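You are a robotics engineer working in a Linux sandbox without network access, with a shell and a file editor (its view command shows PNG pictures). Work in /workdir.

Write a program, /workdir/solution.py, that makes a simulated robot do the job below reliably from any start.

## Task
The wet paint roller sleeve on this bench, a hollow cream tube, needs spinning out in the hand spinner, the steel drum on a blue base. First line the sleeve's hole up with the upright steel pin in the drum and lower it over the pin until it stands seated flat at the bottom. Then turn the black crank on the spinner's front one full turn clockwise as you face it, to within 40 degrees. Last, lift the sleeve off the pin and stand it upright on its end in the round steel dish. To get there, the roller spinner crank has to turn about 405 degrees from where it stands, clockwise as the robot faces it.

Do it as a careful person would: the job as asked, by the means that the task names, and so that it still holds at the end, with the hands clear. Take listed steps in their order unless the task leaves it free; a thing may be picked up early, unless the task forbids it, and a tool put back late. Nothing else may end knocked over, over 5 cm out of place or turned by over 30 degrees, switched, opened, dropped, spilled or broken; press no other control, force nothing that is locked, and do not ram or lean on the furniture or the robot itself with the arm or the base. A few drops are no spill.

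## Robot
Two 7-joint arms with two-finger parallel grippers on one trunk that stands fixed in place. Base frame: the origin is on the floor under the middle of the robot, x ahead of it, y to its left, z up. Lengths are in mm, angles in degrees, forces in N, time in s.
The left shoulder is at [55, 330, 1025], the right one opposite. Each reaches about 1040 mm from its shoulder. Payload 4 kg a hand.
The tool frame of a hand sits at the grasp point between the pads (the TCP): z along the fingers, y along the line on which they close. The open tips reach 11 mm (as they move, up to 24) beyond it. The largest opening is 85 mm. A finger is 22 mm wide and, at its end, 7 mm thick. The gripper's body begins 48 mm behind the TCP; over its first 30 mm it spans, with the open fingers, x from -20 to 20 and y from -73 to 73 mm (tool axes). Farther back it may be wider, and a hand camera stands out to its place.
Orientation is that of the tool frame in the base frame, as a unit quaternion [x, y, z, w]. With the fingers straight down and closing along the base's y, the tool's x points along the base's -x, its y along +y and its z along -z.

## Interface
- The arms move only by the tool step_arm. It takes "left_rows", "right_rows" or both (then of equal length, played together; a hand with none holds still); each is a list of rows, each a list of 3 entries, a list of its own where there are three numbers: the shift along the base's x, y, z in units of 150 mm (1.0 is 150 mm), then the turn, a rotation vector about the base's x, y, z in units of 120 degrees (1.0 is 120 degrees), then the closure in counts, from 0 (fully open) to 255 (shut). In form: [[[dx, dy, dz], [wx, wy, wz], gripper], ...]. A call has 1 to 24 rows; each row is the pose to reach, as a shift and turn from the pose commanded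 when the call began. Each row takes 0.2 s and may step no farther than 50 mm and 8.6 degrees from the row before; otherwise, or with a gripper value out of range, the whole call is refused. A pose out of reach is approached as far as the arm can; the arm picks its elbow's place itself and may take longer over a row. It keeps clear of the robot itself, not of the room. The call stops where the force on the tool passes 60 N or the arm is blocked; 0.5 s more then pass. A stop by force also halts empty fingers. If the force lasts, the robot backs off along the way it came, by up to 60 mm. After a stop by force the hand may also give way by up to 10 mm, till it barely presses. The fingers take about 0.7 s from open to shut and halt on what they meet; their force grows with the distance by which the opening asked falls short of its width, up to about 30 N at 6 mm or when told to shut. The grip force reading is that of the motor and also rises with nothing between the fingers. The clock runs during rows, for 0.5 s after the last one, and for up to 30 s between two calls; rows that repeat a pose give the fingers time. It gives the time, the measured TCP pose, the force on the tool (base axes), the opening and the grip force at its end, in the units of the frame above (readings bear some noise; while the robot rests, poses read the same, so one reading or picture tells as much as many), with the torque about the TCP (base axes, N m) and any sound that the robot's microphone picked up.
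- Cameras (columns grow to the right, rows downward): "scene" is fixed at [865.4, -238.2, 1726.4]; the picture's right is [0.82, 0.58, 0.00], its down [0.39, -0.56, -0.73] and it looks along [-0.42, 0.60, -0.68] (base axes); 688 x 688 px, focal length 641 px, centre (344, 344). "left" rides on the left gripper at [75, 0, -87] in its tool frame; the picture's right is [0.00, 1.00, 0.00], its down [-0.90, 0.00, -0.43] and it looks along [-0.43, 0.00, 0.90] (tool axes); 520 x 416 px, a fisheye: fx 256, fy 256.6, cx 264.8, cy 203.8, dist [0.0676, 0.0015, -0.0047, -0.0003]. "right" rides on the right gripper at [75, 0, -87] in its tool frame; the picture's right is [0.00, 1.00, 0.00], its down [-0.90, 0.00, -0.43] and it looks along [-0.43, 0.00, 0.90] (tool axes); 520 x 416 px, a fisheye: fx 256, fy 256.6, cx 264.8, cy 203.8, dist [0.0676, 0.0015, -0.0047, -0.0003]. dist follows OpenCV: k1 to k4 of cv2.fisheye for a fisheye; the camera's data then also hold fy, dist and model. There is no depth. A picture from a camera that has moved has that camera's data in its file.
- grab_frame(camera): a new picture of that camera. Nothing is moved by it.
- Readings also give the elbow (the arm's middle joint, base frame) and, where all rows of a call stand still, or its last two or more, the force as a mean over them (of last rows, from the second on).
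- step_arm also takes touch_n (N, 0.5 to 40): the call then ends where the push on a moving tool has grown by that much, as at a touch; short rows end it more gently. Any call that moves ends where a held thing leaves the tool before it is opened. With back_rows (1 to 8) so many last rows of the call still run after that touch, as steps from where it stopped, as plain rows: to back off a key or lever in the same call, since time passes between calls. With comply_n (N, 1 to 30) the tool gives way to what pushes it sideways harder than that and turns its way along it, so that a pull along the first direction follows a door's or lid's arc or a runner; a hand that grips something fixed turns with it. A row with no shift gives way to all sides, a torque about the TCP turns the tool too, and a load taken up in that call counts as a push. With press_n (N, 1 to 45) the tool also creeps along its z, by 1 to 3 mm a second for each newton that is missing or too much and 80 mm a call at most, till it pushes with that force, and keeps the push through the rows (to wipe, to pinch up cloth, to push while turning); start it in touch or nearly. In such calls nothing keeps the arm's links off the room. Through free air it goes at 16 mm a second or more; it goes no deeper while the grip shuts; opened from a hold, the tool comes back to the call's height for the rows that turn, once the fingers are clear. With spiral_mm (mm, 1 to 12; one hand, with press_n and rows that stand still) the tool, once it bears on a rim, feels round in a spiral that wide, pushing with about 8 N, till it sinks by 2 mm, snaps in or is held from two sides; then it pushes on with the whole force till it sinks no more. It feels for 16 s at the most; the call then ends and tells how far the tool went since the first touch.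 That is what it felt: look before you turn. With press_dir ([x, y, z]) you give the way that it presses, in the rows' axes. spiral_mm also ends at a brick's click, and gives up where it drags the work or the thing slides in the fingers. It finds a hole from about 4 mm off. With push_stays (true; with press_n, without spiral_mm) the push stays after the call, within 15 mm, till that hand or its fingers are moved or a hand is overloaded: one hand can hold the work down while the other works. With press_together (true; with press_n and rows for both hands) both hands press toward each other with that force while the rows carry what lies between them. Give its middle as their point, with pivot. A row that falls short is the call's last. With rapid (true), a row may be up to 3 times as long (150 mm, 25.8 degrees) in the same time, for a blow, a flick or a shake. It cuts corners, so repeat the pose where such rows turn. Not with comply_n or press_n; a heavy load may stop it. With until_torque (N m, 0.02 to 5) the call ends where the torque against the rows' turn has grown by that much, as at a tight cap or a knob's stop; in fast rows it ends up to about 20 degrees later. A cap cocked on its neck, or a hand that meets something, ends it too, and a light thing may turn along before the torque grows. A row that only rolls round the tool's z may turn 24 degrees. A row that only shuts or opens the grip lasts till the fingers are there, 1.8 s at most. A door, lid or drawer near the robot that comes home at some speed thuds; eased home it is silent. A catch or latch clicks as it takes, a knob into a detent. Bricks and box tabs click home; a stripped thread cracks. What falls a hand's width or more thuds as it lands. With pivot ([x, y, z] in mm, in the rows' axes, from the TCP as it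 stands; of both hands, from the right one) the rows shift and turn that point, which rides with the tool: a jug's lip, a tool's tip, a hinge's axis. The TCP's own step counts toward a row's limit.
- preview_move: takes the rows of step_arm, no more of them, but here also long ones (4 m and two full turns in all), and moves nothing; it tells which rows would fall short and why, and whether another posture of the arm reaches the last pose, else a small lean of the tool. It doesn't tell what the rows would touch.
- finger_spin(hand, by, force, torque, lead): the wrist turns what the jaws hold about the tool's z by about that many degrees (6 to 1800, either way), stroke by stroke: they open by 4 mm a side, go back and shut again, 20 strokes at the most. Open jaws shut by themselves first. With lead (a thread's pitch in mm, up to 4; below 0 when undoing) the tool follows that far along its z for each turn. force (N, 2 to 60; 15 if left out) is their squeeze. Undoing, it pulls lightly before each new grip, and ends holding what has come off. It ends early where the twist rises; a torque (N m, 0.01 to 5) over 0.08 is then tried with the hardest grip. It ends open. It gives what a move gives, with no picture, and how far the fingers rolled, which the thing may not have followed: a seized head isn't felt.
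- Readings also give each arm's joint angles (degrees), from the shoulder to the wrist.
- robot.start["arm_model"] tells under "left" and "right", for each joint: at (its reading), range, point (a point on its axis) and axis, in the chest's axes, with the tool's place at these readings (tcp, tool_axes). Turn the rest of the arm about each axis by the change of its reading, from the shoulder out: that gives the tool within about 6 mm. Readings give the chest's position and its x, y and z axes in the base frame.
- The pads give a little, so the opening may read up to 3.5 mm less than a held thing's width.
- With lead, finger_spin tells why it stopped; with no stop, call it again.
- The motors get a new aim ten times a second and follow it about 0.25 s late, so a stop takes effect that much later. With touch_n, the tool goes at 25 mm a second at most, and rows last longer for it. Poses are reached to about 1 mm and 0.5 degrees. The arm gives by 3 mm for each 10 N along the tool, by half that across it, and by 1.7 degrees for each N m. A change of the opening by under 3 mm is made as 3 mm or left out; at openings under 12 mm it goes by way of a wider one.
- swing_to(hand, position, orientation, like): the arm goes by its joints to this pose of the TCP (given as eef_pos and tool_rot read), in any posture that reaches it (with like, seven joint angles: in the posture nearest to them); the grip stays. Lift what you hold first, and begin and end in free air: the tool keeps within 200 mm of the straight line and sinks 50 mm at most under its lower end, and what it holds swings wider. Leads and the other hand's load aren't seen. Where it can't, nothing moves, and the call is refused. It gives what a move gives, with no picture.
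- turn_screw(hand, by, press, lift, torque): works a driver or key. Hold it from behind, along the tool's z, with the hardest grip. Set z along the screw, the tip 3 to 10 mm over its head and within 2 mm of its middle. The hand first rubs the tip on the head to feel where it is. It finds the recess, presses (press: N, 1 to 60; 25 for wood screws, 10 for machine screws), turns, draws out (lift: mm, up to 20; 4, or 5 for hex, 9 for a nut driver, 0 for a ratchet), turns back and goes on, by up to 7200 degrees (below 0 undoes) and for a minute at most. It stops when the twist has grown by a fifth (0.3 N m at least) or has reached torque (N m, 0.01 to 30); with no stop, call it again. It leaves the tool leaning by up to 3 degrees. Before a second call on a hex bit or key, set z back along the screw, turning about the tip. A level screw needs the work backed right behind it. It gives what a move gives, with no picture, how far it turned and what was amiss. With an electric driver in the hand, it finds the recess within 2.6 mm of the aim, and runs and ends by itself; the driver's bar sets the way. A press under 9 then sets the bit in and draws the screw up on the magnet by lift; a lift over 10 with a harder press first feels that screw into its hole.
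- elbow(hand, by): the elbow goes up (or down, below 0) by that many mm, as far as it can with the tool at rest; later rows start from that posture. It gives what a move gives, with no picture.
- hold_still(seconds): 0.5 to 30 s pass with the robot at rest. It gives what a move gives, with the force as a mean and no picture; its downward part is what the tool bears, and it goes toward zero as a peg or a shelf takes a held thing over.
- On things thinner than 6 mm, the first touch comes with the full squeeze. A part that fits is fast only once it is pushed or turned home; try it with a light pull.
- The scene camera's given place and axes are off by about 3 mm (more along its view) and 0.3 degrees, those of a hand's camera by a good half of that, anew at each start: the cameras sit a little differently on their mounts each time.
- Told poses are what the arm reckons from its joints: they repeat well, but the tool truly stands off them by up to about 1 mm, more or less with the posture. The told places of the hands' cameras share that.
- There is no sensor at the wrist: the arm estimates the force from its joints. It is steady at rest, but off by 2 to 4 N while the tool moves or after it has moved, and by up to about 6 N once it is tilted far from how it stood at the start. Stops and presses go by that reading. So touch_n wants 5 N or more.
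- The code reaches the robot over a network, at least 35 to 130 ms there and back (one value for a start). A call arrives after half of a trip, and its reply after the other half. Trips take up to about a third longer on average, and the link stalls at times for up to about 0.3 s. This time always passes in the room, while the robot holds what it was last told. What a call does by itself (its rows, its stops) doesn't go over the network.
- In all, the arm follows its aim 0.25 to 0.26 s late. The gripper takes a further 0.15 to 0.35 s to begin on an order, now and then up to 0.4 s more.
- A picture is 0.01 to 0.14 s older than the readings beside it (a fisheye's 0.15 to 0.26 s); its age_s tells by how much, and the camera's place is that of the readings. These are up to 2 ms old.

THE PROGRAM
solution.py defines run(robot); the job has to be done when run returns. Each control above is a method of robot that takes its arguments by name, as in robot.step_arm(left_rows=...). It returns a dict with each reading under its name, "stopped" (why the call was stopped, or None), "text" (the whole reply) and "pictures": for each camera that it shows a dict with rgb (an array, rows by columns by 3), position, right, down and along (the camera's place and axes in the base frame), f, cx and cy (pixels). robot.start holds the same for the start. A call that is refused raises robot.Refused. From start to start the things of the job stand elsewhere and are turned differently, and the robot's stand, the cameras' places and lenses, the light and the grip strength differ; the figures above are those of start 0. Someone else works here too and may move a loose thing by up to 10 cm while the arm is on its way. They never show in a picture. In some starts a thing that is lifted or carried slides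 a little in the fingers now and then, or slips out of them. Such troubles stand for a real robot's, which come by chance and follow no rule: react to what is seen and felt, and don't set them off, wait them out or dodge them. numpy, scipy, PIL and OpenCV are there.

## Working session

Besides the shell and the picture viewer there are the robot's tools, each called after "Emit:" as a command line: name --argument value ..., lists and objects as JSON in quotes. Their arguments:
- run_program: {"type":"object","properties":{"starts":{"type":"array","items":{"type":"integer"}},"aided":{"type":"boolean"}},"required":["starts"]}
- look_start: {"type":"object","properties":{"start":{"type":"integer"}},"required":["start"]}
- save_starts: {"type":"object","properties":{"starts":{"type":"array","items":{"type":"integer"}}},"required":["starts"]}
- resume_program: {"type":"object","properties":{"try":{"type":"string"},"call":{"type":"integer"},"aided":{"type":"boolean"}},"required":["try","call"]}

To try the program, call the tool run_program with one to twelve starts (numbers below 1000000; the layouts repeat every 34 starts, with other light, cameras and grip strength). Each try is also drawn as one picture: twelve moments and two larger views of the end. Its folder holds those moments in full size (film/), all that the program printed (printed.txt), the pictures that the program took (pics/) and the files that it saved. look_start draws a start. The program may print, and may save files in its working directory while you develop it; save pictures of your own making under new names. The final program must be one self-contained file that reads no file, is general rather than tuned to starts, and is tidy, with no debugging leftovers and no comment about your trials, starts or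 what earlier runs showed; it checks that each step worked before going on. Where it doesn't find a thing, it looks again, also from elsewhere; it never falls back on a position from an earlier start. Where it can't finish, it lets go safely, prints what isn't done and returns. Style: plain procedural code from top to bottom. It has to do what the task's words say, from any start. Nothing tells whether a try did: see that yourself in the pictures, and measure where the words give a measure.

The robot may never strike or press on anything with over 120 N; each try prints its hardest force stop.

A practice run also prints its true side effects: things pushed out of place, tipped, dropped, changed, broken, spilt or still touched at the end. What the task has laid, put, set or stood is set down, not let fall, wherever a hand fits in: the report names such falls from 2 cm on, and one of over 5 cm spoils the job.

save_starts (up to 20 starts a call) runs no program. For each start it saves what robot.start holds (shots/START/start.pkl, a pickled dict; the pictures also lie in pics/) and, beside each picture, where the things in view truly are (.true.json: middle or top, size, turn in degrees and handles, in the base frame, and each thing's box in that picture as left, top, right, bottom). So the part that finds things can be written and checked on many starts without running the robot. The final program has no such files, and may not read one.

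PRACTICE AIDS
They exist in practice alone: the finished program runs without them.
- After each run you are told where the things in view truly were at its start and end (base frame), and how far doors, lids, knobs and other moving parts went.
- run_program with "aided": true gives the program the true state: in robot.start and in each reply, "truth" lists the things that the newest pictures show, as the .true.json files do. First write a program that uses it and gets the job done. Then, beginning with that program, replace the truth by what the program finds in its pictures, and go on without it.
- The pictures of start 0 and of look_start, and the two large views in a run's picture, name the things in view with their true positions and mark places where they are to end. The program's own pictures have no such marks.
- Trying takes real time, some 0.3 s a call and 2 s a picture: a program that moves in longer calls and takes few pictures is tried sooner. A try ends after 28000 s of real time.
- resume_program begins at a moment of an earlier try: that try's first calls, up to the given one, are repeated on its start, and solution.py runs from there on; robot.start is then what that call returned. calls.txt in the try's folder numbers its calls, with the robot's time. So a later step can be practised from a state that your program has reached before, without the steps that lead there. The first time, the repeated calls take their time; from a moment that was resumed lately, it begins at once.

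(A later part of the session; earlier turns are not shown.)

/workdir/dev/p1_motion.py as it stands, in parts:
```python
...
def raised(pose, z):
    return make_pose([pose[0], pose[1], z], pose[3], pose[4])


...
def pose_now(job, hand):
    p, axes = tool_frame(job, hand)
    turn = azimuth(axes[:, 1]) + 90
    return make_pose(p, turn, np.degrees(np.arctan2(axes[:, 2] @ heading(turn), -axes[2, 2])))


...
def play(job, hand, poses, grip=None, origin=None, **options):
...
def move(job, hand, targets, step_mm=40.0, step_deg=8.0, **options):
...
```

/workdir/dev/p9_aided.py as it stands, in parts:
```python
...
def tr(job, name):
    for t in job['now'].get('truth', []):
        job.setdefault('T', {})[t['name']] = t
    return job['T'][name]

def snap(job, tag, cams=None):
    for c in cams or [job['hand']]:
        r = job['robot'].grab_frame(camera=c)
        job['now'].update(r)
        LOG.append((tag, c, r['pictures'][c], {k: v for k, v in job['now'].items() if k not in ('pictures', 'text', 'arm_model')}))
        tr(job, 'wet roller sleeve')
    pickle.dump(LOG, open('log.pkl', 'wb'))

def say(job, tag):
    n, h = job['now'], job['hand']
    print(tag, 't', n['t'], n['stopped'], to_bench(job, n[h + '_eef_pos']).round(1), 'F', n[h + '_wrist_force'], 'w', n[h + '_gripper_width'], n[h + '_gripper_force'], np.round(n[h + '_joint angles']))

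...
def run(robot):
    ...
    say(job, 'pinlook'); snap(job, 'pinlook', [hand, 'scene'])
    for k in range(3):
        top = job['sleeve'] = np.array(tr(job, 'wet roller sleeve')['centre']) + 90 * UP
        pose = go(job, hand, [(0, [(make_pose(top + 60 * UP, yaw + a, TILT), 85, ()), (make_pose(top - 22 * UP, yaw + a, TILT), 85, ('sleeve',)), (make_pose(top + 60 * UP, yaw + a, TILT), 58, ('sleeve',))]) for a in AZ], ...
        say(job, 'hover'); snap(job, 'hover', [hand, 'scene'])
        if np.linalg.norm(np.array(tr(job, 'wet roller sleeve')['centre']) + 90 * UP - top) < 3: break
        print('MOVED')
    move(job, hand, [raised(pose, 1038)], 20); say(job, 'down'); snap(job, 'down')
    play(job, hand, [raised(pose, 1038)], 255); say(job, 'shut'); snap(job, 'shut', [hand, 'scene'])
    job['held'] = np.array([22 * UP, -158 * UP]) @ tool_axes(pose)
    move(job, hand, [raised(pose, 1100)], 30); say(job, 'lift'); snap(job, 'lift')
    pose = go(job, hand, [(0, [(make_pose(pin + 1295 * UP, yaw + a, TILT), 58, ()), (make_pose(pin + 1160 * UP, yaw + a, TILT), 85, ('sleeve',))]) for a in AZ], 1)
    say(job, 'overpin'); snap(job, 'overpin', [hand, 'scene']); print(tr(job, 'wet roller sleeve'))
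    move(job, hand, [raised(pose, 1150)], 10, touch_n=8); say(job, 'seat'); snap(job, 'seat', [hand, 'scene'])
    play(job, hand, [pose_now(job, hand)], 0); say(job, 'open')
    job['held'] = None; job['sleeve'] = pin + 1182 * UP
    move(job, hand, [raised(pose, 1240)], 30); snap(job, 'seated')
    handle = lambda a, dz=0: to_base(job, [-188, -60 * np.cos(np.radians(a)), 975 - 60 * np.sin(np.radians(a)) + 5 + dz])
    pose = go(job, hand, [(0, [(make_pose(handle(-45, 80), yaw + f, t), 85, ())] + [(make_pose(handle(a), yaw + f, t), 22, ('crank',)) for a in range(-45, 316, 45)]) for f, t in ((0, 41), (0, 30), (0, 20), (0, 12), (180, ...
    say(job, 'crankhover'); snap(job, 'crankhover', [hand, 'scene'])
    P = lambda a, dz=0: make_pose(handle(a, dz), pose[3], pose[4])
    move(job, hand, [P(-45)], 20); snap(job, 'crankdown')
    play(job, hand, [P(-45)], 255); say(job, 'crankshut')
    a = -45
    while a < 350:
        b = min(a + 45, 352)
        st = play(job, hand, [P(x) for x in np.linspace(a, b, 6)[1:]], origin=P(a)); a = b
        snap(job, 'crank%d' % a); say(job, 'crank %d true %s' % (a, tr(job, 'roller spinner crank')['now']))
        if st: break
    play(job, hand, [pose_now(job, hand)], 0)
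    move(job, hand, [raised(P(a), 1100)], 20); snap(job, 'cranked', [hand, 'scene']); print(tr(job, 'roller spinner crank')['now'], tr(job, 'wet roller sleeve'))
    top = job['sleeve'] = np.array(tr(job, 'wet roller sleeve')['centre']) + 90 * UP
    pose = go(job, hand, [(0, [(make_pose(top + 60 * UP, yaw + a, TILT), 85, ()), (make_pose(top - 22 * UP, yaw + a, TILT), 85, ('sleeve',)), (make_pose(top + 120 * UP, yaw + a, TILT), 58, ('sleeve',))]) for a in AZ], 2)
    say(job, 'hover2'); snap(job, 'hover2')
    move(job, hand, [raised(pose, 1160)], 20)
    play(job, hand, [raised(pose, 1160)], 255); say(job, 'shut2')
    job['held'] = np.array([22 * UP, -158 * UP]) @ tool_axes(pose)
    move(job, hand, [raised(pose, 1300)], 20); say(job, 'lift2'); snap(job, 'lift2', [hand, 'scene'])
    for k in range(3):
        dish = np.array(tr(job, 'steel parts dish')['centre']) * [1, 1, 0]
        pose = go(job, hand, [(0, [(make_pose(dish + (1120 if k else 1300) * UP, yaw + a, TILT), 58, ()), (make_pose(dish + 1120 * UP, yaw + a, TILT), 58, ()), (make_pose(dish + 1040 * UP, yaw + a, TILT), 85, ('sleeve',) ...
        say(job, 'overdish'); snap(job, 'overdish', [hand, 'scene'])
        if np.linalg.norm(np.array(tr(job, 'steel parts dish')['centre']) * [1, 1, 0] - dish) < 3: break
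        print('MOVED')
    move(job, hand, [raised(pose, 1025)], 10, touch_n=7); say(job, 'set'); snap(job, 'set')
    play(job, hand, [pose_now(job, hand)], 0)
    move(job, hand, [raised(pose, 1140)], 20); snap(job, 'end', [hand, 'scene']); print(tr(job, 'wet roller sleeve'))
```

Emit:
run_program --starts '[25]' --aided true

```text
start 25: the program ran to its end; ended at 71 s after 67 calls; force stops 0; side effects: none; picture: runs/005_start25/film.png
truly, at the start (base frame, mm): wet roller sleeve middle [756.0, -44.0, 970.0], turned 76.0 degrees; roller spinner spindle floor top [678.0, -260.0, 1002.0], turned -90.0 degrees; roller spinner crank middle [526.0, -284.0, 999.0], turned to -45.0 degrees (shut 0.0, open 360.0); steel parts dish middle [515.0, -35.0, 901.0], turned 15.0 degrees; paint shaker timer dial middle [553.0, 125.0, 1160.0], turned to 0.0 degrees (shut 0.0, open 240.0); paint shaker stop button middle [563.0, 100.0, 1070.0], slid to -0.0 (shut 0.0, open 4.0); paint shaker start button middle [563.0, 150.0, 1070.0], slid to -0.0 (shut 0.0, open 4.0); paint shaker door middle [561.0, 332.0, 1131.0], turned to 0.0 degrees (shut 0.0, open 110.0); barn red paint can middle [468.0, 220.0, 941.0], turned -90.0 degrees; roller spinner spindle middle [678.0, -260.0, 1039.0], turned to -180.0 degrees (shut 0.0, open 360.0); paint shaker handle middle [738.0, 297.0, 1341.0], turned to 0.0 degrees (shut 0.0, open 1440.0); paint shaker clamp plate middle [738.0, 335.0, 1177.0], slid to 0.0 (shut 0.0, open 50.0); sky blue paint can middle [468.0, 350.0, 941.0], turned -90.0 degrees; paint shaker cradle middle [738.0, 335.0, 1084.0], slid to -0.0 (shut -12.0, open 12.0)
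truly, at the end (base frame, mm): wet roller sleeve middle [516.0, -34.0, 984.0], turned -120.0 degrees; roller spinner spindle floor top [678.0, -260.0, 1002.0], turned -90.0 degrees; roller spinner crank middle [526.0, -293.0, 980.0], turned to 351.3 degrees (shut 0.0, open 360.0); steel parts dish middle [515.0, -35.0, 901.0], turned 15.0 degrees; paint shaker stop button middle [563.0, 100.0, 1070.0], slid to -0.0 (shut 0.0, open 4.0); paint shaker timer dial middle [553.0, 125.0, 1160.0], turned to 0.0 degrees (shut 0.0, open 240.0); paint shaker start button middle [563.0, 150.0, 1070.0], slid to -0.0 (shut 0.0, open 4.0); roller spinner spindle middle [678.0, -260.0, 1039.0], turned to 1405.0 degrees (shut 0.0, open 360.0); paint shaker door middle [561.0, 332.0, 1131.0], turned to 0.0 degrees (shut 0.0, open 110.0); barn red paint can middle [468.0, 220.0, 941.0], turned -90.0 degrees; sky blue paint can middle [468.0, 350.0, 941.0], turned -90.0 degrees; paint shaker clamp plate middle [738.0, 335.0, 1177.0], slid to 0.0 (shut 0.0, open 50.0); paint shaker cradle middle [738.0, 335.0, 1084.0], slid to -0.0 (shut -12.0, open 12.0); paint shaker handle middle [738.0, 297.0, 1341.0], turned to 0.0 degrees (shut 0.0, open 1440.0)
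truly, parts that move: roller spinner crank turns from 0 (shut) to 360 (open) degrees: -45 at the start, -45 to 351.3 on the way, 351.3 at the end; paint shaker timer dial turns from 0 (shut) to 240 (open) degrees: 0 at the start, 0 to 0 on the way, 0 at the end; paint shaker stop button slides from 0 (shut) to 4 (open) mm: -0 at the start, -0 to -0 on the way, -0 at the end; paint shaker start button slides from 0 (shut) to 4 (open) mm: -0 at the start, -0 to -0 on the way, -0 at the end; paint shaker door turns from 0 (shut) to 110 (open) degrees: 0 at the start, 0 to 0 on the way, 0 at the end; roller spinner spindle turns from 0 (shut) to 360 (open) degrees: -180 at the start, -180 to 1405 on the way, 1405 at the end; paint shaker handle turns from 0 (shut) to 1440 (open) degrees: 0 at the start, 0 to 0 on the way, 0 at the end; paint shaker clamp plate slides from 0 (shut) to 50 (open) mm: 0 at the start, 0 to 0 on the way, 0 at the end
ankhover t 28.8 None [-187.6  -42.  1102.5] F [-1.7, 0.9, -0.3] w 84.8 0.0 [49.  2. 46. 98.  0. 61. -4.]
crankshut t 32.3 None [-188.3  -42.5 1021.6] F [-0.1, 0.0, -0.3] w 21.6 36.2 [ 46.   6.  46. 111.  -6.  45.   3.]
crank 0 true -8.2 t 33.9 None [-188.7  -59.   983.5] F [-2.6, 1.8, 6.4] w 21.2 36.3 [ 40.   9.  45. 116. -13.  38.  12.]
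crank 45 true 32.7 t 35.7 None [-188.5  -50.1  935.8] F [-0.5, -11.4, 0.3] w 21.2 36.9 [ 36.  14.  40. 121. -20.  29.  17.]
crank 90 true 83.4 t 37.4 None [-188.6   -6.7  913.1] F [4.7, -9.5, -11.4] w 21.2 36.6 [ 43.  18.  41. 122. -23.  26.  13.]
crank 135 true 129.0 t 39.1 None [-189.1   38.   933.5] F [0.9, -4.7, -2.4] w 21.6 36.9 [ 54.  17.  45. 118. -17.  30.   1.]
crank 180 true 170.6 t 40.9 None [-189.4   59.3  975.5] F [-0.2, -2.6, -4.8] w 21.6 37.3 [ 62.  14.  50. 113. -10.  39.  -8.]
crank 225 true 212.7 t 42.8 None [-189.4   50.  1024.8] F [-5.0, 11.3, 1.2] w 21.6 36.6 [ 64.   9.  52. 108.  -5.  47. -11.]
crank 270 true 262.3 t 44.5 None [-188.4    7.6 1051.8] F [-10.6, 10.1, 18.2] w 21.6 36.8 [ 60.   4.  53. 106.  -3.  50.  -7.]
crank 315 true 312.2 t 46.2 None [-188.   -40.2 1027.9] F [-6.8, 6.0, 6.1] w 21.6 36.8 [ 53.   5.  54. 110.  -8.  46.   4.]
crank 352 true 347.9 t 47.9 None [-188.   -58.3  990.9] F [-5.2, 1.7, 3.1] w 21.2 36.3 [ 49.   9.  55. 115. -15.  40.  15.]
347.4 {'name': 'wet roller sleeve', 'centre': [678.0, -261.0, 1092.0], 'size': [58.0, 58.0, 180.0], 'yaw': -167.0, 'tilt': 0, 'foot_top_z': [1002.0, 1182.0]}
plan 1.0 29 3 az 15 41.0 cpu 0.1 pred [ 35.  18.  51.  68. -34.  63.  30.]
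hover2 t 54.2 None [   0.5   -1.  1241.1] F [-0.7, -0.9, 0.0] w 85.2 0.1 [ 35.  19.  50.  67. -33.  64.  29.]
shut2 t 57.9 None [   0.4   -0.5 1160.9] F [-2.3, -0.4, 0.7] w 47.3 32.3 [ 36.  18.  48.  83. -37.  49.  37.]
lift2 t 60.4 None [  -0.8   -1.5 1298.8] F [0.5, 0.2, -1.0] w 37.6 34.3 [ 31.  20.  51.  54. -35.  75.  26.]
plan 0.8 32 3 az 60 41.0 cpu 0.2 pred [ 47.  10.  34.  97. -45.  52.  67.]
overdish t 63.8 None [-162.4  224.5 1119.9] F [1.5, 1.4, -1.6] w 37.6 34.5 [ 45.  10.  32.  97. -44.  51.  67.]
set t 67.5 stopped in row 8 (right hand): the force on the tool changed by as much as was asked; the commanded pose now lies on the row's line, as far along as the tool got [-161.7  224.8 1060.7] F [1.4, 1.4, 0.1] w 37.6 34.1 [ 44.  14.  32. 105. -54.  45.  79.]
{'name': 'wet roller sleeve', 'centre': [516.0, -34.0, 984.0], 'size': [58.0, 58.0, 180.0], 'yaw': -120.0, 'tilt': 0, 'foot_top_z': [894.0, 1074.0]}
```

```bash
cd /workdir/dev && head -14 ../runs/005_start25/printed.txt | cut -c1-260; ls ../runs/005_start25; cat > show.py <<'E'
import sys,pickle,cv2,numpy as np,glob
ims=[]
for a in sys.argv[1:]:
    if a.isdigit(): L=pickle.load(open(glob.glob(f'/workdir/runs/{int(a):03d}_*/log.pkl')[0],'rb'));continue
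    sc=a.endswith('@');a=a.rstrip('@')
    for tag,c,p,n in L:
        if tag==a and (c=='scene')==sc:
            im=p['rgb'][:,:,::-1].copy()
            if sc: im=cv2.copyMakeBorder(cv2.resize(im,(416,416),interpolation=cv2.INTER_AREA),0,0,0,104,0)
            cv2.putText(im,tag,(5,20),0,0.6,(0,255,255),2);ims.append(im)
while len(ims)%3: ims.append(ims[0]*0)
cv2.imwrite('/workdir/dev/v.jpg',np.vstack([np.hstack(ims[i:i+3]) for i in range(0,len(ims),3)]))
E
python3 show.py 5 pinlook hover down shut lift overpin seat seated crankhover cranked lift2 overdish
```

```text
plan 2.2 71 2 az 60 41.0 cpu 0.2 pred [ 12.  36.  56.  52. -72. 101.  81.]
pinlook t 7.7 None [  -0.8    0.5 1200.7] F [1.9, 0.2, 0.0] w 85.2 0.0 [ 11.  36.  55.  52. -71. 100.  81.]
plan 0.7 35 3 az 30 41.0 cpu 0.1 pred [ 47.  44.  67.  60. -66.  64.  41.]
hover t 10.8 None [  79.2  214.2 1120. ] F [-0.3, 1.5, -2.3] w 85.2 0.2 [ 47.  44.  67.  60. -66.  64.  41.]
down t 13.4 None [  77.5  217.1 1037.8] F [0.4, 0.5, 0.6] w 85.2 0.2 [ 49.  47.  63.  72. -71.  54.  51.]
shut t 15.3 None [  77.7  216.1 1039.9] F [-1.3, 1.0, 3.8] w 38.1 32.4 [ 49.  47.  63.  72. -71.  54.  51.]
lift t 17.1 None [  78.6  215.5 1097.8] F [-1.1, 0.8, -1.1] w 37.6 32.4 [ 48.  45.  66.  64. -67.  61.  43.]
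plan 1.7 26 3 az 30 41.0 cpu 0.2 pred [ 28.  28.  69.  51. -62.  90.  48.]
overpin t 20.5 None [  -0.7   -0.2 1295. ] F [-0.7, -0.5, -0.3] w 37.6 32.5 [ 28.  28.  70.  50. -62.  90.  48.]
{'name': 'wet roller sleeve', 'centre': [678.0, -260.0, 1225.0], 'size': [58.0, 58.0, 180.0], 'yaw': 76.0, 'tilt': 0, 'foot_top_z': [1135.0, 1315.0]}
seat t 22.1 stopped in row 2 (right hand): the force on the tool changed by as much as was asked; the commanded pose now lies on the row's line, as far along as the tool got [  -1.2    0.7 1290. ] F [-0.3, 0.3, 1.3] w 37.6 32.3 [ 29.  28.  70.  52. -62.  89.  
open t 23.8 None [  -0.3    0.6 1289.8] F [-0.9, 0.4, 0.7] w 84.8 0.0 [ 28.  28.  69.  52. -62.  89.  49.]
plan 4.7 16 11 az 0 20.0 cpu 0.9 pred [55.  1. 52. 99.  1. 60. -4.]
crankhover t 28.8 None [-187.6  -42.  1102.5] F [-1.7, 0.9, -0.3] w 84.8 0.0 [49.  2. 46. 98.  0. 61. -4.]
calls.txt
film
film.png
log.pkl
pics
printed.txt
solution.py
```

View /workdir/dev/v.jpg

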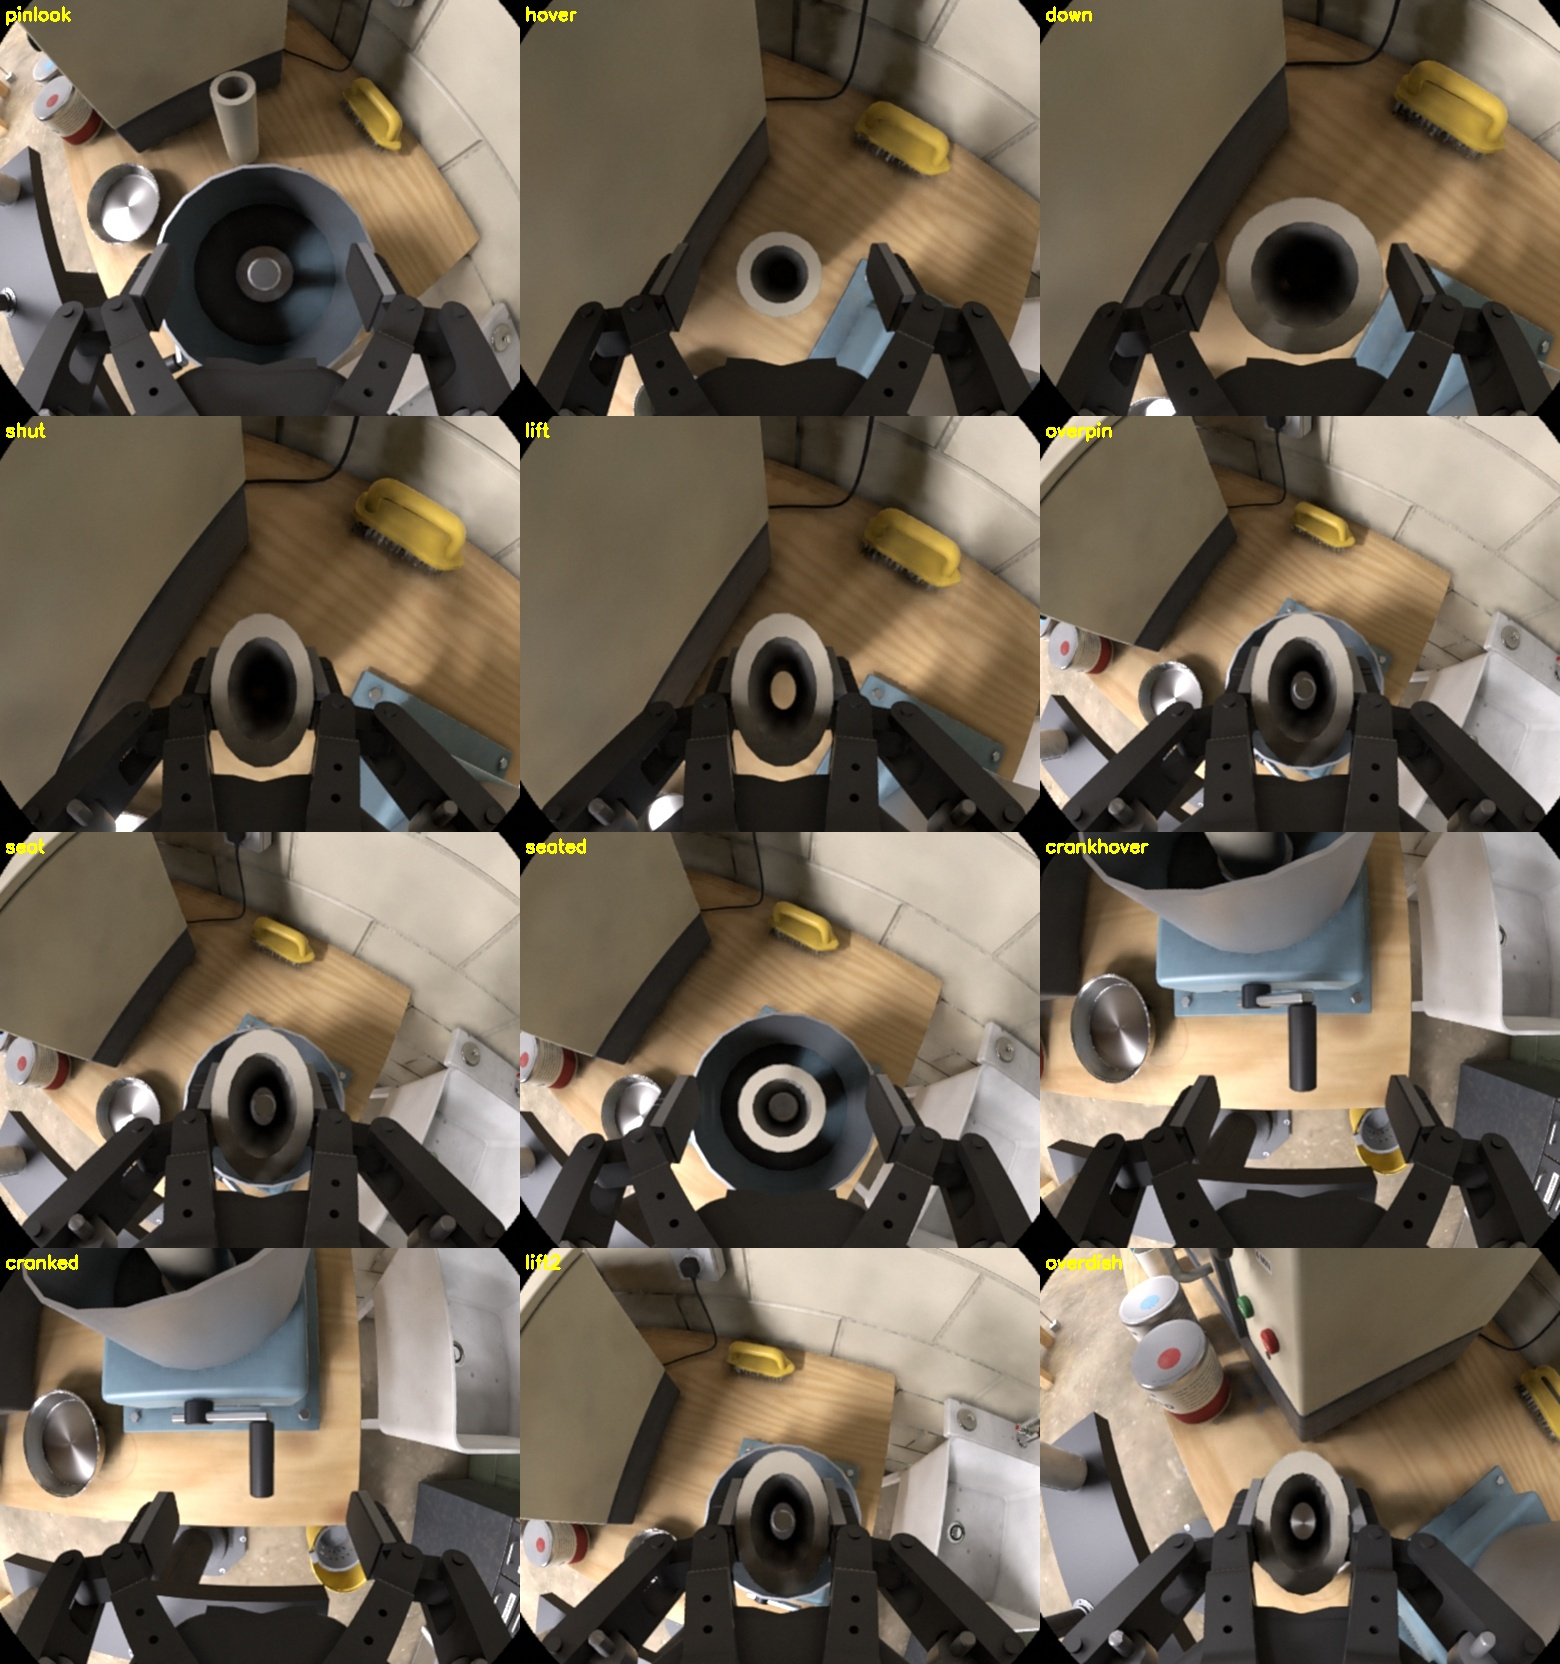

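```bash
cd /workdir/dev && python3 - <<'E'
s=open('p9_aided.py').read()
s=s.replace("""    play(job, hand, [raised(pose, 1038)], 255); say(job, 'shut')""","""    for g in (60, 82, 88, 94, 100, 110, 125):
        play(job, hand, [raised(pose, 1038)], 30); print('  open', job['now'][hand + '_gripper_width'], end=' ')
        play(job, hand, [raised(pose, 1038)] * 3, g); print(g, job['now'][hand + '_gripper_width'], job['now'][hand + '_gripper_force'], end=' ')
        play(job, hand, [raised(pose, 1038)] * 5, g); print(g, job['now'][hand + '_gripper_width'], job['now'][hand + '_gripper_force'])
    play(job, hand, [raised(pose, 1038)], 30)
    play(job, hand, [raised(pose, 1038)] * 3, 100); say(job, 'shut')""")
s=s.replace("play(job, hand, [raised(pose, 1160)], 255)","play(job, hand, [raised(pose, 1160)] * 3, 100)")
s=s.replace("play(job, hand, [P(-45)], 255)","play(job, hand, [P(-45)] * 2, 192)")
s=s.replace("n['stopped'], to_bench","str(n['stopped'])[:18], to_bench")
open('p9_aided.py','w').write(s)
E
cat p1_motion.py p9_aided.py > ../solution.py; cat >> ../solution.py <<'E'

_run = run
def run(robot):
    import contextlib
    with open('out.txt', 'w') as f, contextlib.redirect_stdout(f):
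        _run(robot)
E
```

```text
(no output)
```

Emit:
run_program --starts '[1,7,8,27]' --aided true

```text
start 1: the program ran to its end; ended at 110 s after 89 calls; force stops 0; side effects: wet roller sleeve was let fall 5 cm into its place; picture: runs/006_start1/film.png
truly, at the start (base frame, mm): wet roller sleeve middle [653.0, -369.0, 970.0], turned -25.0 degrees; roller spinner spindle floor top [437.0, -522.0, 1002.0], turned -135.0 degrees; roller spinner crank middle [313.0, -431.0, 999.0], turned to -45.0 degrees (shut 0.0, open 360.0); steel parts dish middle [539.0, -156.0, 901.0], turned 40.0 degrees; roller spinner spindle middle [437.0, -522.0, 1039.0], turned to -180.0 degrees (shut 0.0, open 360.0); paint shaker stop button middle [610.0, -186.0, 1070.0], slid to -0.0 (shut 0.0, open 4.0); paint shaker start button middle [646.0, -151.0, 1070.0], slid to -0.0 (shut 0.0, open 4.0); barn red paint can middle [628.0, -34.0, 941.0], turned -135.0 degrees; paint shaker door middle [773.0, -21.0, 1131.0], turned to 0.0 degrees (shut 0.0, open 110.0)
truly, at the end (base frame, mm): wet roller sleeve middle [661.0, -369.0, 970.0], turned -38.0 degrees; roller spinner spindle floor top [437.0, -522.0, 1002.0], turned -135.0 degrees; roller spinner crank middle [353.0, -391.0, 970.0], turned to 170.9 degrees (shut 0.0, open 360.0); steel parts dish middle [539.0, -156.0, 901.0], turned 40.0 degrees; paint shaker timer dial middle [621.0, -161.0, 1160.0], turned to 0.0 degrees (shut 0.0, open 240.0); paint shaker stop button middle [610.0, -186.0, 1070.0], slid to -0.0 (shut 0.0, open 4.0); paint shaker start button middle [646.0, -151.0, 1070.0], slid to -0.0 (shut 0.0, open 4.0); barn red paint can middle [628.0, -34.0, 941.0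], turned -135.0 degrees; paint shaker door middle [773.0, -21.0, 1131.0], turned to 0.0 degrees (shut 0.0, open 110.0); sky blue paint can middle [720.0, 58.0, 941.0], turned -135.0 degrees; paint shaker clamp plate middle [900.0, -144.0, 1177.0], slid to 0.0 (shut 0.0, open 50.0); paint shaker cradle middle [900.0, -144.0, 1084.0], slid to -0.0 (shut -12.0, open 12.0); roller spinner spindle middle [437.0, -522.0, 1039.0], turned to 683.6 degrees (shut 0.0, open 360.0)
truly, parts that move: roller spinner crank turns from 0 (shut) to 360 (open) degrees: -45 at the start, -45 to 170.9 on the way, 170.9 at the end; roller spinner spindle turns from 0 (shut) to 360 (open) degrees: -180 at the start, -180 to 683.6 on the way, 683.6 at the end; paint shaker stop button slides from 0 (shut) to 4 (open) mm: -0 at the start, -0 to -0 on the way, -0 at the end; paint shaker start button slides from 0 (shut) to 4 (open) mm: -0 at the start, -0 to -0 on the way, -0 at the end; paint shaker door turns from 0 (shut) to 110 (open) degrees: 0 at the start, 0 to 0 on the way, 0 at the end; paint shaker handle turns from 0 (shut) to 1440 (open) degrees: 0 at the start, 0 to 0 on the way, 0 at the end; paint shaker cradle slides from -12 (shut) to 12 (open) mm: -0 at the start, -0 to -0 on the way, -0 at the end; paint shaker timer dial turns from 0 (shut) to 240 (open) degrees: 0 at the start, 0 to 0 on the way, 0 at the end

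start 7: the program ran to its end; ended at 106 s after 90 calls; force stops 0; side effects: roller sleeve was dropped, not set down; wet roller sleeve was let fall 30 cm into its place; picture: runs/006_start7/film.png
truly, at the start (base frame, mm): wet roller sleeve middle [552.0, -790.0, 970.0], turned -111.0 degrees; roller spinner spindle floor top [296.0, -663.0, 1002.0], turned -135.0 degrees; roller spinner crank middle [171.0, -572.0, 999.0], turned to -45.0 degrees (shut 0.0, open 360.0); steel parts dish middle [365.0, -344.0, 901.0], turned -45.0 degrees; roller spinner spindle middle [296.0, -663.0, 1039.0], turned to -180.0 degrees (shut 0.0, open 360.0); paint shaker timer dial middle [479.0, -303.0, 1160.0], turned to 0.0 degrees (shut 0.0, open 240.0); paint shaker door middle [631.0, -162.0, 1131.0], turned to 0.0 degrees (shut 0.0, open 110.0); paint shaker start button middle [504.0, -292.0, 1070.0], slid to -0.0 (shut 0.0, open 4.0); barn red paint can middle [486.0, -175.0, 941.0], turned -135.0 degrees; paint shaker stop button middle [469.0, -328.0, 1070.0], slid to -0.0 (shut 0.0, open 4.0); sky blue paint can middle [578.0, -83.0, 941.0], turned -135.0 degrees
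truly, at the end (base frame, mm): wet roller sleeve middle [457.0, -895.0, 907.0], turned -145.0 degrees; roller spinner spindle floor top [296.0, -663.0, 1002.0], turned -135.0 degrees; roller spinner crank middle [165.0, -579.0, 981.0], turned to 350.0 degrees (shut 0.0, open 360.0); steel parts dish middle [365.0, -344.0, 901.0], turned -45.0 degrees; paint shaker timer dial middle [479.0, -303.0, 1160.0], turned to 0.0 degrees (shut 0.0, open 240.0); paint shaker stop button middle [469.0, -328.0, 1070.0], slid to -0.0 (shut 0.0, open 4.0); paint shaker start button middle [504.0, -292.0, 1070.0], slid to -0.0 (shut 0.0, open 4.0); barn red paint can middle [486.0, -175.0, 941.0], turned -135.0 degrees; paint shaker door middle [631.0, -162.0, 1131.0], turned to 0.0 degrees (shut 0.0, open 110.0); roller spinner spindle middle [296.0, -663.0, 1039.0], turned to 1400.1 degrees (shut 0.0, open 360.0); sky blue paint can middle [578.0, -83.0, 941.0], turned -135.0 degrees; paint shaker clamp plate middle [759.0, -285.0, 1177.0], slid to 0.0 (shut 0.0, open 50.0); paint shaker cradle middle [759.0, -285.0, 1084.0], slid to -0.0 (shut -12.0, open 12.0)
truly, parts that move: roller spinner crank turns from 0 (shut) to 360 (open) degrees: -45 at the start, -45 to 350 on the way, 350 at the end; roller spinner spindle turns from 0 (shut) to 360 (open) degrees: -180 at the start, -180 to 1400.1 on the way, 1400.1 at the end; paint shaker timer dial turns from 0 (shut) to 240 (open) degrees: 0 at the start, 0 to 0 on the way, 0 at the end; paint shaker door turns from 0 (shut) to 110 (open) degrees: 0 at the start, 0 to 0 on the way, 0 at the end; paint shaker start button slides from 0 (shut) to 4 (open) mm: -0 at the start, -0 to -0 on the way, -0 at the end; paint shaker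 stop button slides from 0 (shut) to 4 (open) mm: -0 at the start, -0 to -0 on the way, -0 at the end; paint shaker cradle slides from -12 (shut) to 12 (open) mm: -0 at the start, -0 to -0 on the way, -0 at the end; paint shaker clamp plate slides from 0 (shut) to 50 (open) mm: 0 at the start, 0 to 0 on the way, 0 at the end

start 8: the program ran to its end; ended at 104 s after 89 calls; force stops 0; side effects: roller sleeve was dropped, not set down; wet roller sleeve was let fall 27 cm into its place; picture: runs/006_start8/film.png
truly, at the start (base frame, mm): wet roller sleeve middle [463.0, 537.0, 970.0], turned 53.0 degrees; roller spinner spindle floor top [663.0, 366.0, 1002.0], turned -45.0 degrees; roller spinner crank middle [572.0, 242.0, 999.0], turned to -45.0 degrees (shut 0.0, open 360.0); steel parts dish middle [338.0, 437.0, 901.0], turned -28.0 degrees; paint shaker timer dial middle [303.0, 550.0, 1160.0], turned to 0.0 degrees (shut 0.0, open 240.0); paint shaker stop button middle [328.0, 540.0, 1070.0], slid to -0.0 (shut 0.0, open 4.0); paint shaker start button middle [292.0, 575.0, 1070.0], slid to -0.0 (shut 0.0, open 4.0); roller spinner spindle middle [663.0, 366.0, 1039.0], turned to -180.0 degrees (shut 0.0, open 360.0); barn red paint can middle [175.0, 557.0, 941.0], turned -45.0 degrees; paint shaker door middle [162.0, 702.0, 1131.0], turned to 0.0 degrees (shut 0.0, open 110.0); paint shaker cradle middle [285.0, 829.0, 1084.0], slid to -0.0 (shut -12.0, open 12.0)
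truly, at the end (base frame, mm): wet roller sleeve middle [569.0, 584.0, 907.0], turned 43.0 degrees; roller spinner spindle floor top [663.0, 366.0, 1002.0], turned -45.0 degrees; roller spinner crank middle [579.0, 235.0, 981.0], turned to 349.6 degrees (shut 0.0, open 360.0); steel parts dish middle [338.0, 437.0, 901.0], turned -28.0 degrees; paint shaker timer dial middle [303.0, 550.0, 1160.0], turned to 0.0 degrees (shut 0.0, open 240.0); paint shaker stop button middle [328.0, 540.0, 1070.0], slid to -0.0 (shut 0.0, open 4.0); paint shaker start button middle [292.0, 575.0, 1070.0], slid to -0.0 (shut 0.0, open 4.0); barn red paint can middle [175.0, 557.0, 941.0], turned -45.0 degrees; paint shaker door middle [162.0, 702.0, 1131.0], turned to 0.0 degrees (shut 0.0, open 110.0); roller spinner spindle middle [663.0, 366.0, 1039.0], turned to 1398.5 degrees (shut 0.0, open 360.0); sky blue paint can middle [84.0, 649.0, 941.0], turned -45.0 degrees; paint shaker cradle middle [285.0, 829.0, 1084.0], slid to -0.0 (shut -12.0, open 12.0)
truly, parts that move: roller spinner crank turns from 0 (shut) to 360 (open) degrees: -45 at the start, -45.1 to 349.6 on the way, 349.6 at the end; paint shaker timer dial turns from 0 (shut) to 240 (open) degrees: 0 at the start, 0 to 0 on the way, 0 at the end; paint shaker stop button slides from 0 (shut) to 4 (open) mm: -0 at the start, -0 to -0 on the way, -0 at the end; paint shaker start button slides from 0 (shut) to 4 (open) mm: -0 at the start, -0 to -0 on the way, -0 at the end; roller spinner spindle turns from 0 (shut) to 360 (open) degrees: -180 at the start, -180.4 to 1398.5 on the way, 1398.5 at the end; paint shaker door turns from 0 (shut) to 110 (open) degrees: 0 at the start, 0 to 0 on the way, 0 at the end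; paint shaker cradle slides from -12 (shut) to 12 (open) mm: -0 at the start, -0 to -0 on the way, -0 at the end

start 27: the program ran to its end; ended at 96 s after 85 calls; force stops 1, the hardest at 63 N; side effects: none; picture: runs/006_start27/film.png
truly, at the start (base frame, mm): wet roller sleeve middle [25.0, 828.0, 970.0], turned 160.0 degrees; roller spinner spindle floor top [260.0, 728.0, 1002.0], turned 0.0 degrees; roller spinner crank middle [284.0, 576.0, 999.0], turned to -45.0 degrees (shut 0.0, open 360.0); steel parts dish middle [26.0, 570.0, 901.0], turned -92.0 degrees; roller spinner spindle middle [260.0, 728.0, 1039.0], turned to -180.0 degrees (shut 0.0, open 360.0); paint shaker door middle [-332.0, 611.0, 1131.0], turned to 0.0 degrees (shut 0.0, open 110.0); barn red paint can middle [-220.0, 518.0, 941.0], turned 0.0 degrees
truly, at the end (base frame, mm): wet roller sleeve middle [25.0, 572.0, 984.0], turned -132.0 degrees; roller spinner spindle floor top [260.0, 728.0, 1002.0], turned 0.0 degrees; roller spinner crank middle [251.0, 576.0, 1007.0], turned to 254.4 degrees (shut 0.0, open 360.0); steel parts dish middle [26.0, 570.0, 901.0], turned -92.0 degrees; paint shaker stop button middle [-100.0, 613.0, 1070.0], slid to -0.0 (shut 0.0, open 4.0); paint shaker timer dial middle [-125.0, 603.0, 1160.0], turned to 0.0 degrees (shut 0.0, open 240.0); paint shaker start button middle [-150.0, 613.0, 1070.0], slid to -0.0 (shut 0.0, open 4.0); roller spinner spindle middle [260.0, 728.0, 1039.0], turned to 1017.8 degrees (shut 0.0, open 360.0); barn red paint can middle [-220.0, 518.0, 941.0], turned 0.0 degrees; paint shaker door middle [-332.0, 611.0, 1131.0], turned to 0.0 degrees (shut 0.0, open 110.0); sky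 blue paint can middle [-350.0, 518.0, 941.0], turned 0.0 degrees
truly, parts that move: roller spinner crank turns from 0 (shut) to 360 (open) degrees: -45 at the start, -45 to 254.6 on the way, 254.4 at the end; roller spinner spindle turns from 0 (shut) to 360 (open) degrees: -180 at the start, -180 to 1018.2 on the way, 1017.8 at the end; paint shaker door turns from 0 (shut) to 110 (open) degrees: 0 at the start, 0 to 0 on the way, 0 at the end; paint shaker timer dial turns from 0 (shut) to 240 (open) degrees: 0 at the start, 0 to 0 on the way, 0 at the end; paint shaker stop button slides from 0 (shut) to 4 (open) mm: -0 at the start, -0 to -0 on the way, -0 at the end; paint shaker start button slides from 0 (shut) to 4 (open) mm: -0 at the start, -0 to -0 on the way, -0 at the end
```

```bash
cd /workdir/runs; for s in 1 7 8 27; do echo == $s; grep -v "^plan\|^{\|pinlook\|^hover\|^open\|^down\|^[0-9]" 006_start$s/out.txt | sed -E 's/ t [0-9.]+ / /; s/\[[-0-9. ]*\]$//; s/ +/ /g; s/None //' | { if [ $s = 27 ]; then cat; else grep -v "shut2\|lift2\|overdish\|^set\|open.* \(60\|82\|88\) \|crankhover"; fi; }; done
```

```text
== 1
 open 75.3 94 54.2 1.6 94 53.8 1.4
 open 75.3 100 52.3 2.1 100 52.3 1.5
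 open 75.3 110 50.7 4.7 110 50.3 3.7
 open 75.3 125 47.2 8.1 125 46.4 6.7
shut [ 44.8 260.9 1038.1] F [0.1, 2.0, -1.2] w 53.4 1.9 
lift stopped in row 3 ( [ 44.3 260.9 1100.2] F [0.3, 1.9, -0.3] w 51.9 0.0 
overpin [ -0.8 0.4 1295.5] F [0.4, 1.3, -1.1] w 51.9 0.2 
seat [ 1.1 -0.6 1149.3] F [0.0, 0.2, 0.8] w 51.9 0.1 
crankshut [-187.7 -42.1 1022.9] F [-1.1, 0.9, 0.9] w 21.4 0.2 
crank 0 true -1.2 [-187.7 -59.8 980.5] F [0.8, 1.7, -0.1] w 21.4 0.4 
crank 45 true 38.0 [-188.8 -46.1 934.9] F [-3.6, -5.1, -3.6] w 22.6 3.2 
crank 90 true 89.8 [-187.7 -0.1 920. ] F [-0.7, -1.6, -3.3] w 21.8 1.0 
crank 135 true 133.2 [-188.1 41.7 937.6] F [-2.6, -1.3, -2.1] w 21.8 1.1 
crank 180 true 167.6 [-187.9 59.5 979.6] F [-1.1, -1.5, -2.3] w 21.8 1.5 
crank 225 true 170.9 [-187.3 42.6 1023.1] F [0.7, 1.5, -1.4] w 21.4 0.0 
crank 270 true 170.9 [-187.5 0.1 1039.8] F [0.5, 2.5, -0.5] w 21.4 0.0 
crank 315 true 170.9 [-187.8 -42.3 1022.8] F [-0.1, 2.2, 0.0] w 21.4 0.0 
crank 352 true 170.9 [-187.6 -59.8 988.4] F [1.0, 2.0, 0.5] w 21.4 0.1 
== 7
 open 75.2 94 54.0 1.9 94 54.0 0.7
 open 74.8 100 52.8 2.8 100 52.8 2.5
 open 75.5 110 50.5 4.6 110 50.0 3.7
 open 75.5 125 46.0 7.2 125 45.5 7.5
shut [ 271. 90.4 1038.6] F [-0.6, 3.2, -4.2] w 52.5 1.9 
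lift [ 270.5 91.2 1099.2] F [-1.1, 1.2, -8.7] w 52.0 2.3 
overpin stopped in row 12 [ 36.6 3.3 1293.4] F [0.1, 2.8, -4.7] w 52.0 1.5 
seat stopped in row 2 ( [ 36. 3.3 1290.2] F [-0.4, 1.7, -3.7] w 52.0 2.4 
crankshut [-187.8 -43. 1022.7] F [0.3, 1.0, -2.4] w 21.5 2.0 
crank 0 true -3.3 [-188.4 -60.1 979.8] F [-1.5, 0.4, -2.3] w 21.5 1.8 
crank 45 true 37.9 [-187.5 -46.9 936. ] F [-8.0, -10.4, -9.8] w 23.2 7.9 
crank 90 true 90.1 [-187.7 -0.3 919.6] F [0.1, -0.2, -4.0] w 21.5 2.0 
crank 135 true 134.9 [-188.6 42.1 937.8] F [-1.8, -1.7, -4.6] w 21.5 1.9 
crank 180 true 174.8 [-188.7 59.5 980. ] F [-1.1, -0.8, -4.8] w 21.5 1.8 
crank 225 true 210.3 [-189.2 50.1 1025. ] F [12.2, 12.7, 1.5] w 23.5 8.8 
crank 270 true 268.6 [-187.9 1. 1041.6] F [2.3, 3.7, 1.0] w 21.5 2.1 
crank 315 true 313.9 [-188.9 -42.1 1022.1] F [2.9, 3.6, -4.0] w 21.5 1.5 
crank 352 true 349.5 [-188.1 -59.5 988.3] F [1.4, 0.5, -1.0] w 21.2 0.6 
== 8
 open 75.2 94 54.4 0.4 94 54.4 0.2
 open 75.2 100 52.5 1.4 100 51.8 1.5
 open 75.2 110 49.6 3.5 110 49.3 1.6
 open 75.2 125 46.4 6.4 125 45.1 5.2
shut [ -20.4 262.3 1038. ] F [-0.8, -0.8, 3.3] w 51.2 12.1 
lift stopped in row 2 ( [ -20.4 263.1 1074.4] F [-0.4, -0.6, 0.1] w 52.5 1.2 
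overpin [ -0.3 0.3 1295.2] F [-0.4, -1.1, 2.1] w 51.5 0.1 
seat [ 0.5 0.1 1149.3] F [0.3, -0.9, 3.5] w 51.5 0.1 
crankshut [-187.4 -42.6 1023.3] F [-0.1, -0.7, 3.6] w 22.1 1.7 
crank 0 true -3.2 [-187.8 -60.1 980.3] F [0.6, -0.2, 3.0] w 21.8 2.4 
crank 45 true 37.3 [-188.8 -46.7 935.5] F [10.6, -7.8, -4.4] w 23.0 5.3 
crank 90 true 89.8 [-188.2 -0.4 919. ] F [-0.7, -3.4, -1.5] w 21.8 1.9 
crank 135 true 134.7 [-187.4 42.3 937.6] F [2.5, -3.9, -0.9] w 21.8 2.1 
crank 180 true 173.1 [-188. 59.6 980. ] F [5.3, -4.0, -0.2] w 21.8 2.3 
crank 225 true 207.2 [-187.2 51.3 1024.3] F [-12.8, 8.6, 6.3] w 24.3 7.1 
crank 270 true 262.8 [-187.7 4.7 1064.6] F [-9.7, 4.0, 42.0] w 24.3 8.0 
crank 315 true 314.9 [-187.7 -42.4 1022.4] F [1.8, -0.8, 2.7] w 22.1 1.1 
crank 352 true 349.5 [-188.1 -59.3 988.4] F [0.2, -1.6, 3.9] w 21.1 0.0 
== 27
 open 75.2 60 65.1 0.1 60 65.1 0.0
 open 75.2 82 58.4 0.0 82 58.4 0.0
 open 75.2 88 56.5 0.1 88 56.5 0.0
 open 75.2 94 53.5 0.4 94 53.5 0.9
 open 75.6 100 52.5 1.5 100 52.1 0.5
 open 74.8 110 47.2 4.8 110 47.2 3.5
 open 74.8 125 44.1 6.0 125 47.2 0.0
shut [ 100.1 234.4 1038.2] F [2.5, -1.1, 1.8] w 52.5 1.2 
lift stopped in row 3 ( [ 100. 235. 1099.9] F [1.3, -3.8, -2.7] w 52.1 0.7 
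overpin [ -0.4 -0.3 1294.4] F [0.0, 2.8, -0.7] w 52.1 1.0 
seat stopped in row 15 [ 0.5 -0.3 1168.1] F [0.1, -1.8, -0.7] w 52.1 1.3 
crankhover [-188.8 -42.2 1102.4] F [0.9, 1.2, -0.3] w 84.8 0.1 
crankshut [-187.3 -42.7 1022.1] F [1.9, -1.8, 2.0] w 21.6 1.6 
crank 0 true 2.0 [-187.7 -59.9 979.1] F [-2.3, 0.0, -0.4] w 21.6 1.4 
crank 45 true 41.9 [-187.6 -44.5 937.2] F [5.5, 1.3, -3.6] w 21.6 1.4 
crank 90 true 88.7 [-187.4 -1.1 918.8] F [4.8, 1.5, -4.8] w 21.6 1.8 
crank 135 true 134.3 [-187.5 42.1 937.2] F [4.9, 2.4, -0.7] w 21.6 1.5 
crank 180 true 168.8 [-187.6 59.1 979.6] F [3.2, -0.3, -2.8] w 21.6 1.3 
crank 225 true 200.8 [-187.6 53.1 1022.7] F [-22.7, 1.5, 3.0] w 25.2 10.8 
crank 270 true 254.6 [-186.4 10.6 1063. ] F [1.1, -0.5, -0.5] w 27.9 0.9 
shut2 [ -1.1 1.5 1161.1] F [-0.3, -0.8, 1.4] w 50.8 3.7 
lift2 [ -1.1 2.7 1298.4] F [-0.5, -1.5, -1.9] w 50.4 3.7 
overdish [-158.6 234.1 1121.1] F [1.4, -2.9, -2.7] w 50.4 3.1 
set stopped in row 8 ( [-157.7 233.6 1053.7] F [-1.0, -1.6, -0.6] w 50.4 3.7 
```

```bash
cd /workdir/dev && python3 - <<'E'
s=open('p9_aided.py').read()
a=s.index("    for g in (60, 82"); b=s.index("    job['held'] = np.array([22")
s=s[:a]+'''    W = lambda: '%.1f/%.1f' % (job['now'][hand + '_gripper_width'], job['now'][hand + '_gripper_force'])
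    Z = lambda: 'dz %.0f tilt %s' % (tr(job, 'wet roller sleeve')['centre'][2] + 68 - job['now'][hand + '_eef_pos'][2], tr(job, 'wet roller sleeve')['tilt'])
    for gs in ((106,), (112,), (118,), (124,), (140, 118, 108), (255, 112)):
        f0 = robot.hold_still(seconds=1)[hand + '_wrist_force'][2]
        play(job, hand, [raised(pose, 1038)], gs[0]); print(gs, W(), end=' ')
        play(job, hand, [raised(pose, 1038)] * 3); print(W(), end=' lift ')
        st = move(job, hand, [raised(pose, 1050)], 6); print(st, W(), Z(), 'wt %.1f' % (f0 - robot.hold_still(seconds=1)[hand + '_wrist_force'][2]), end=' wait ')
        play(job, hand, [raised(pose, 1050)] * 20); print(W(), Z(), end=' ')
        for g in gs[1:]:
            play(job, hand, [raised(pose, 1050)] * 2, g); print('->', g, W(), Z(), end=' ')
        snap(job, 'g%d' % gs[0]); print(W(), Z())
        move(job, hand, [raised(pose, 1050 - (tr(job, 'wet roller sleeve')['centre'][2] - 970))], 6)
        play(job, hand, [pose_now(job, hand)] * 10, 0)
        move(job, hand, [raised(pose, 1038)])
    play(job, hand, [raised(pose, 1038)] * 3, 114); say(job, 'shut'); snap(job, 'shut')
'''+s[b:]
s=s.replace("move(job, hand, [raised(pose, 1150)], 10, touch_n=8); say(job, 'seat')","""for z in (1280, 1270, 1250, 1200, 1150):
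        st = move(job, hand, [raised(pose, z)], 5, touch_n=8); say(job, 'seat ' + Z())
        if st: break
    say(job, 'seat')""")
s=s.replace("play(job, hand, [raised(pose, 1160)] * 3, 100)","play(job, hand, [raised(pose, 1160)] * 3, 114)")
s=s.replace("play(job, hand, [P(-45)] * 2, 192)","play(job, hand, [P(-45)] * 2, 201)")
s=s.replace("np.radians(a)) + 5 + dz])","np.radians(a)) + np.interp((a + 5) % 360, [0, 73, 180, 253], [11, -3, -3, 11]) + dz])")
s=s.replace("say(job, 'set')","say(job, 'set ' + Z())").replace("say(job, 'lift2')","say(job, 'lift2 ' + Z())")
s+='''

_run = run
def run(robot):
    import contextlib
    with open('out.txt', 'w') as f, contextlib.redirect_stdout(f):
        _run(robot)
'''
open('p9_aided.py','w').write(s)
E
cat p1_motion.py p9_aided.py > ../solution.py; grep -h "stopped" ../runs/006_start*/calls.txt | cut -c1-330 | head -5
```

```text
(no output)
```

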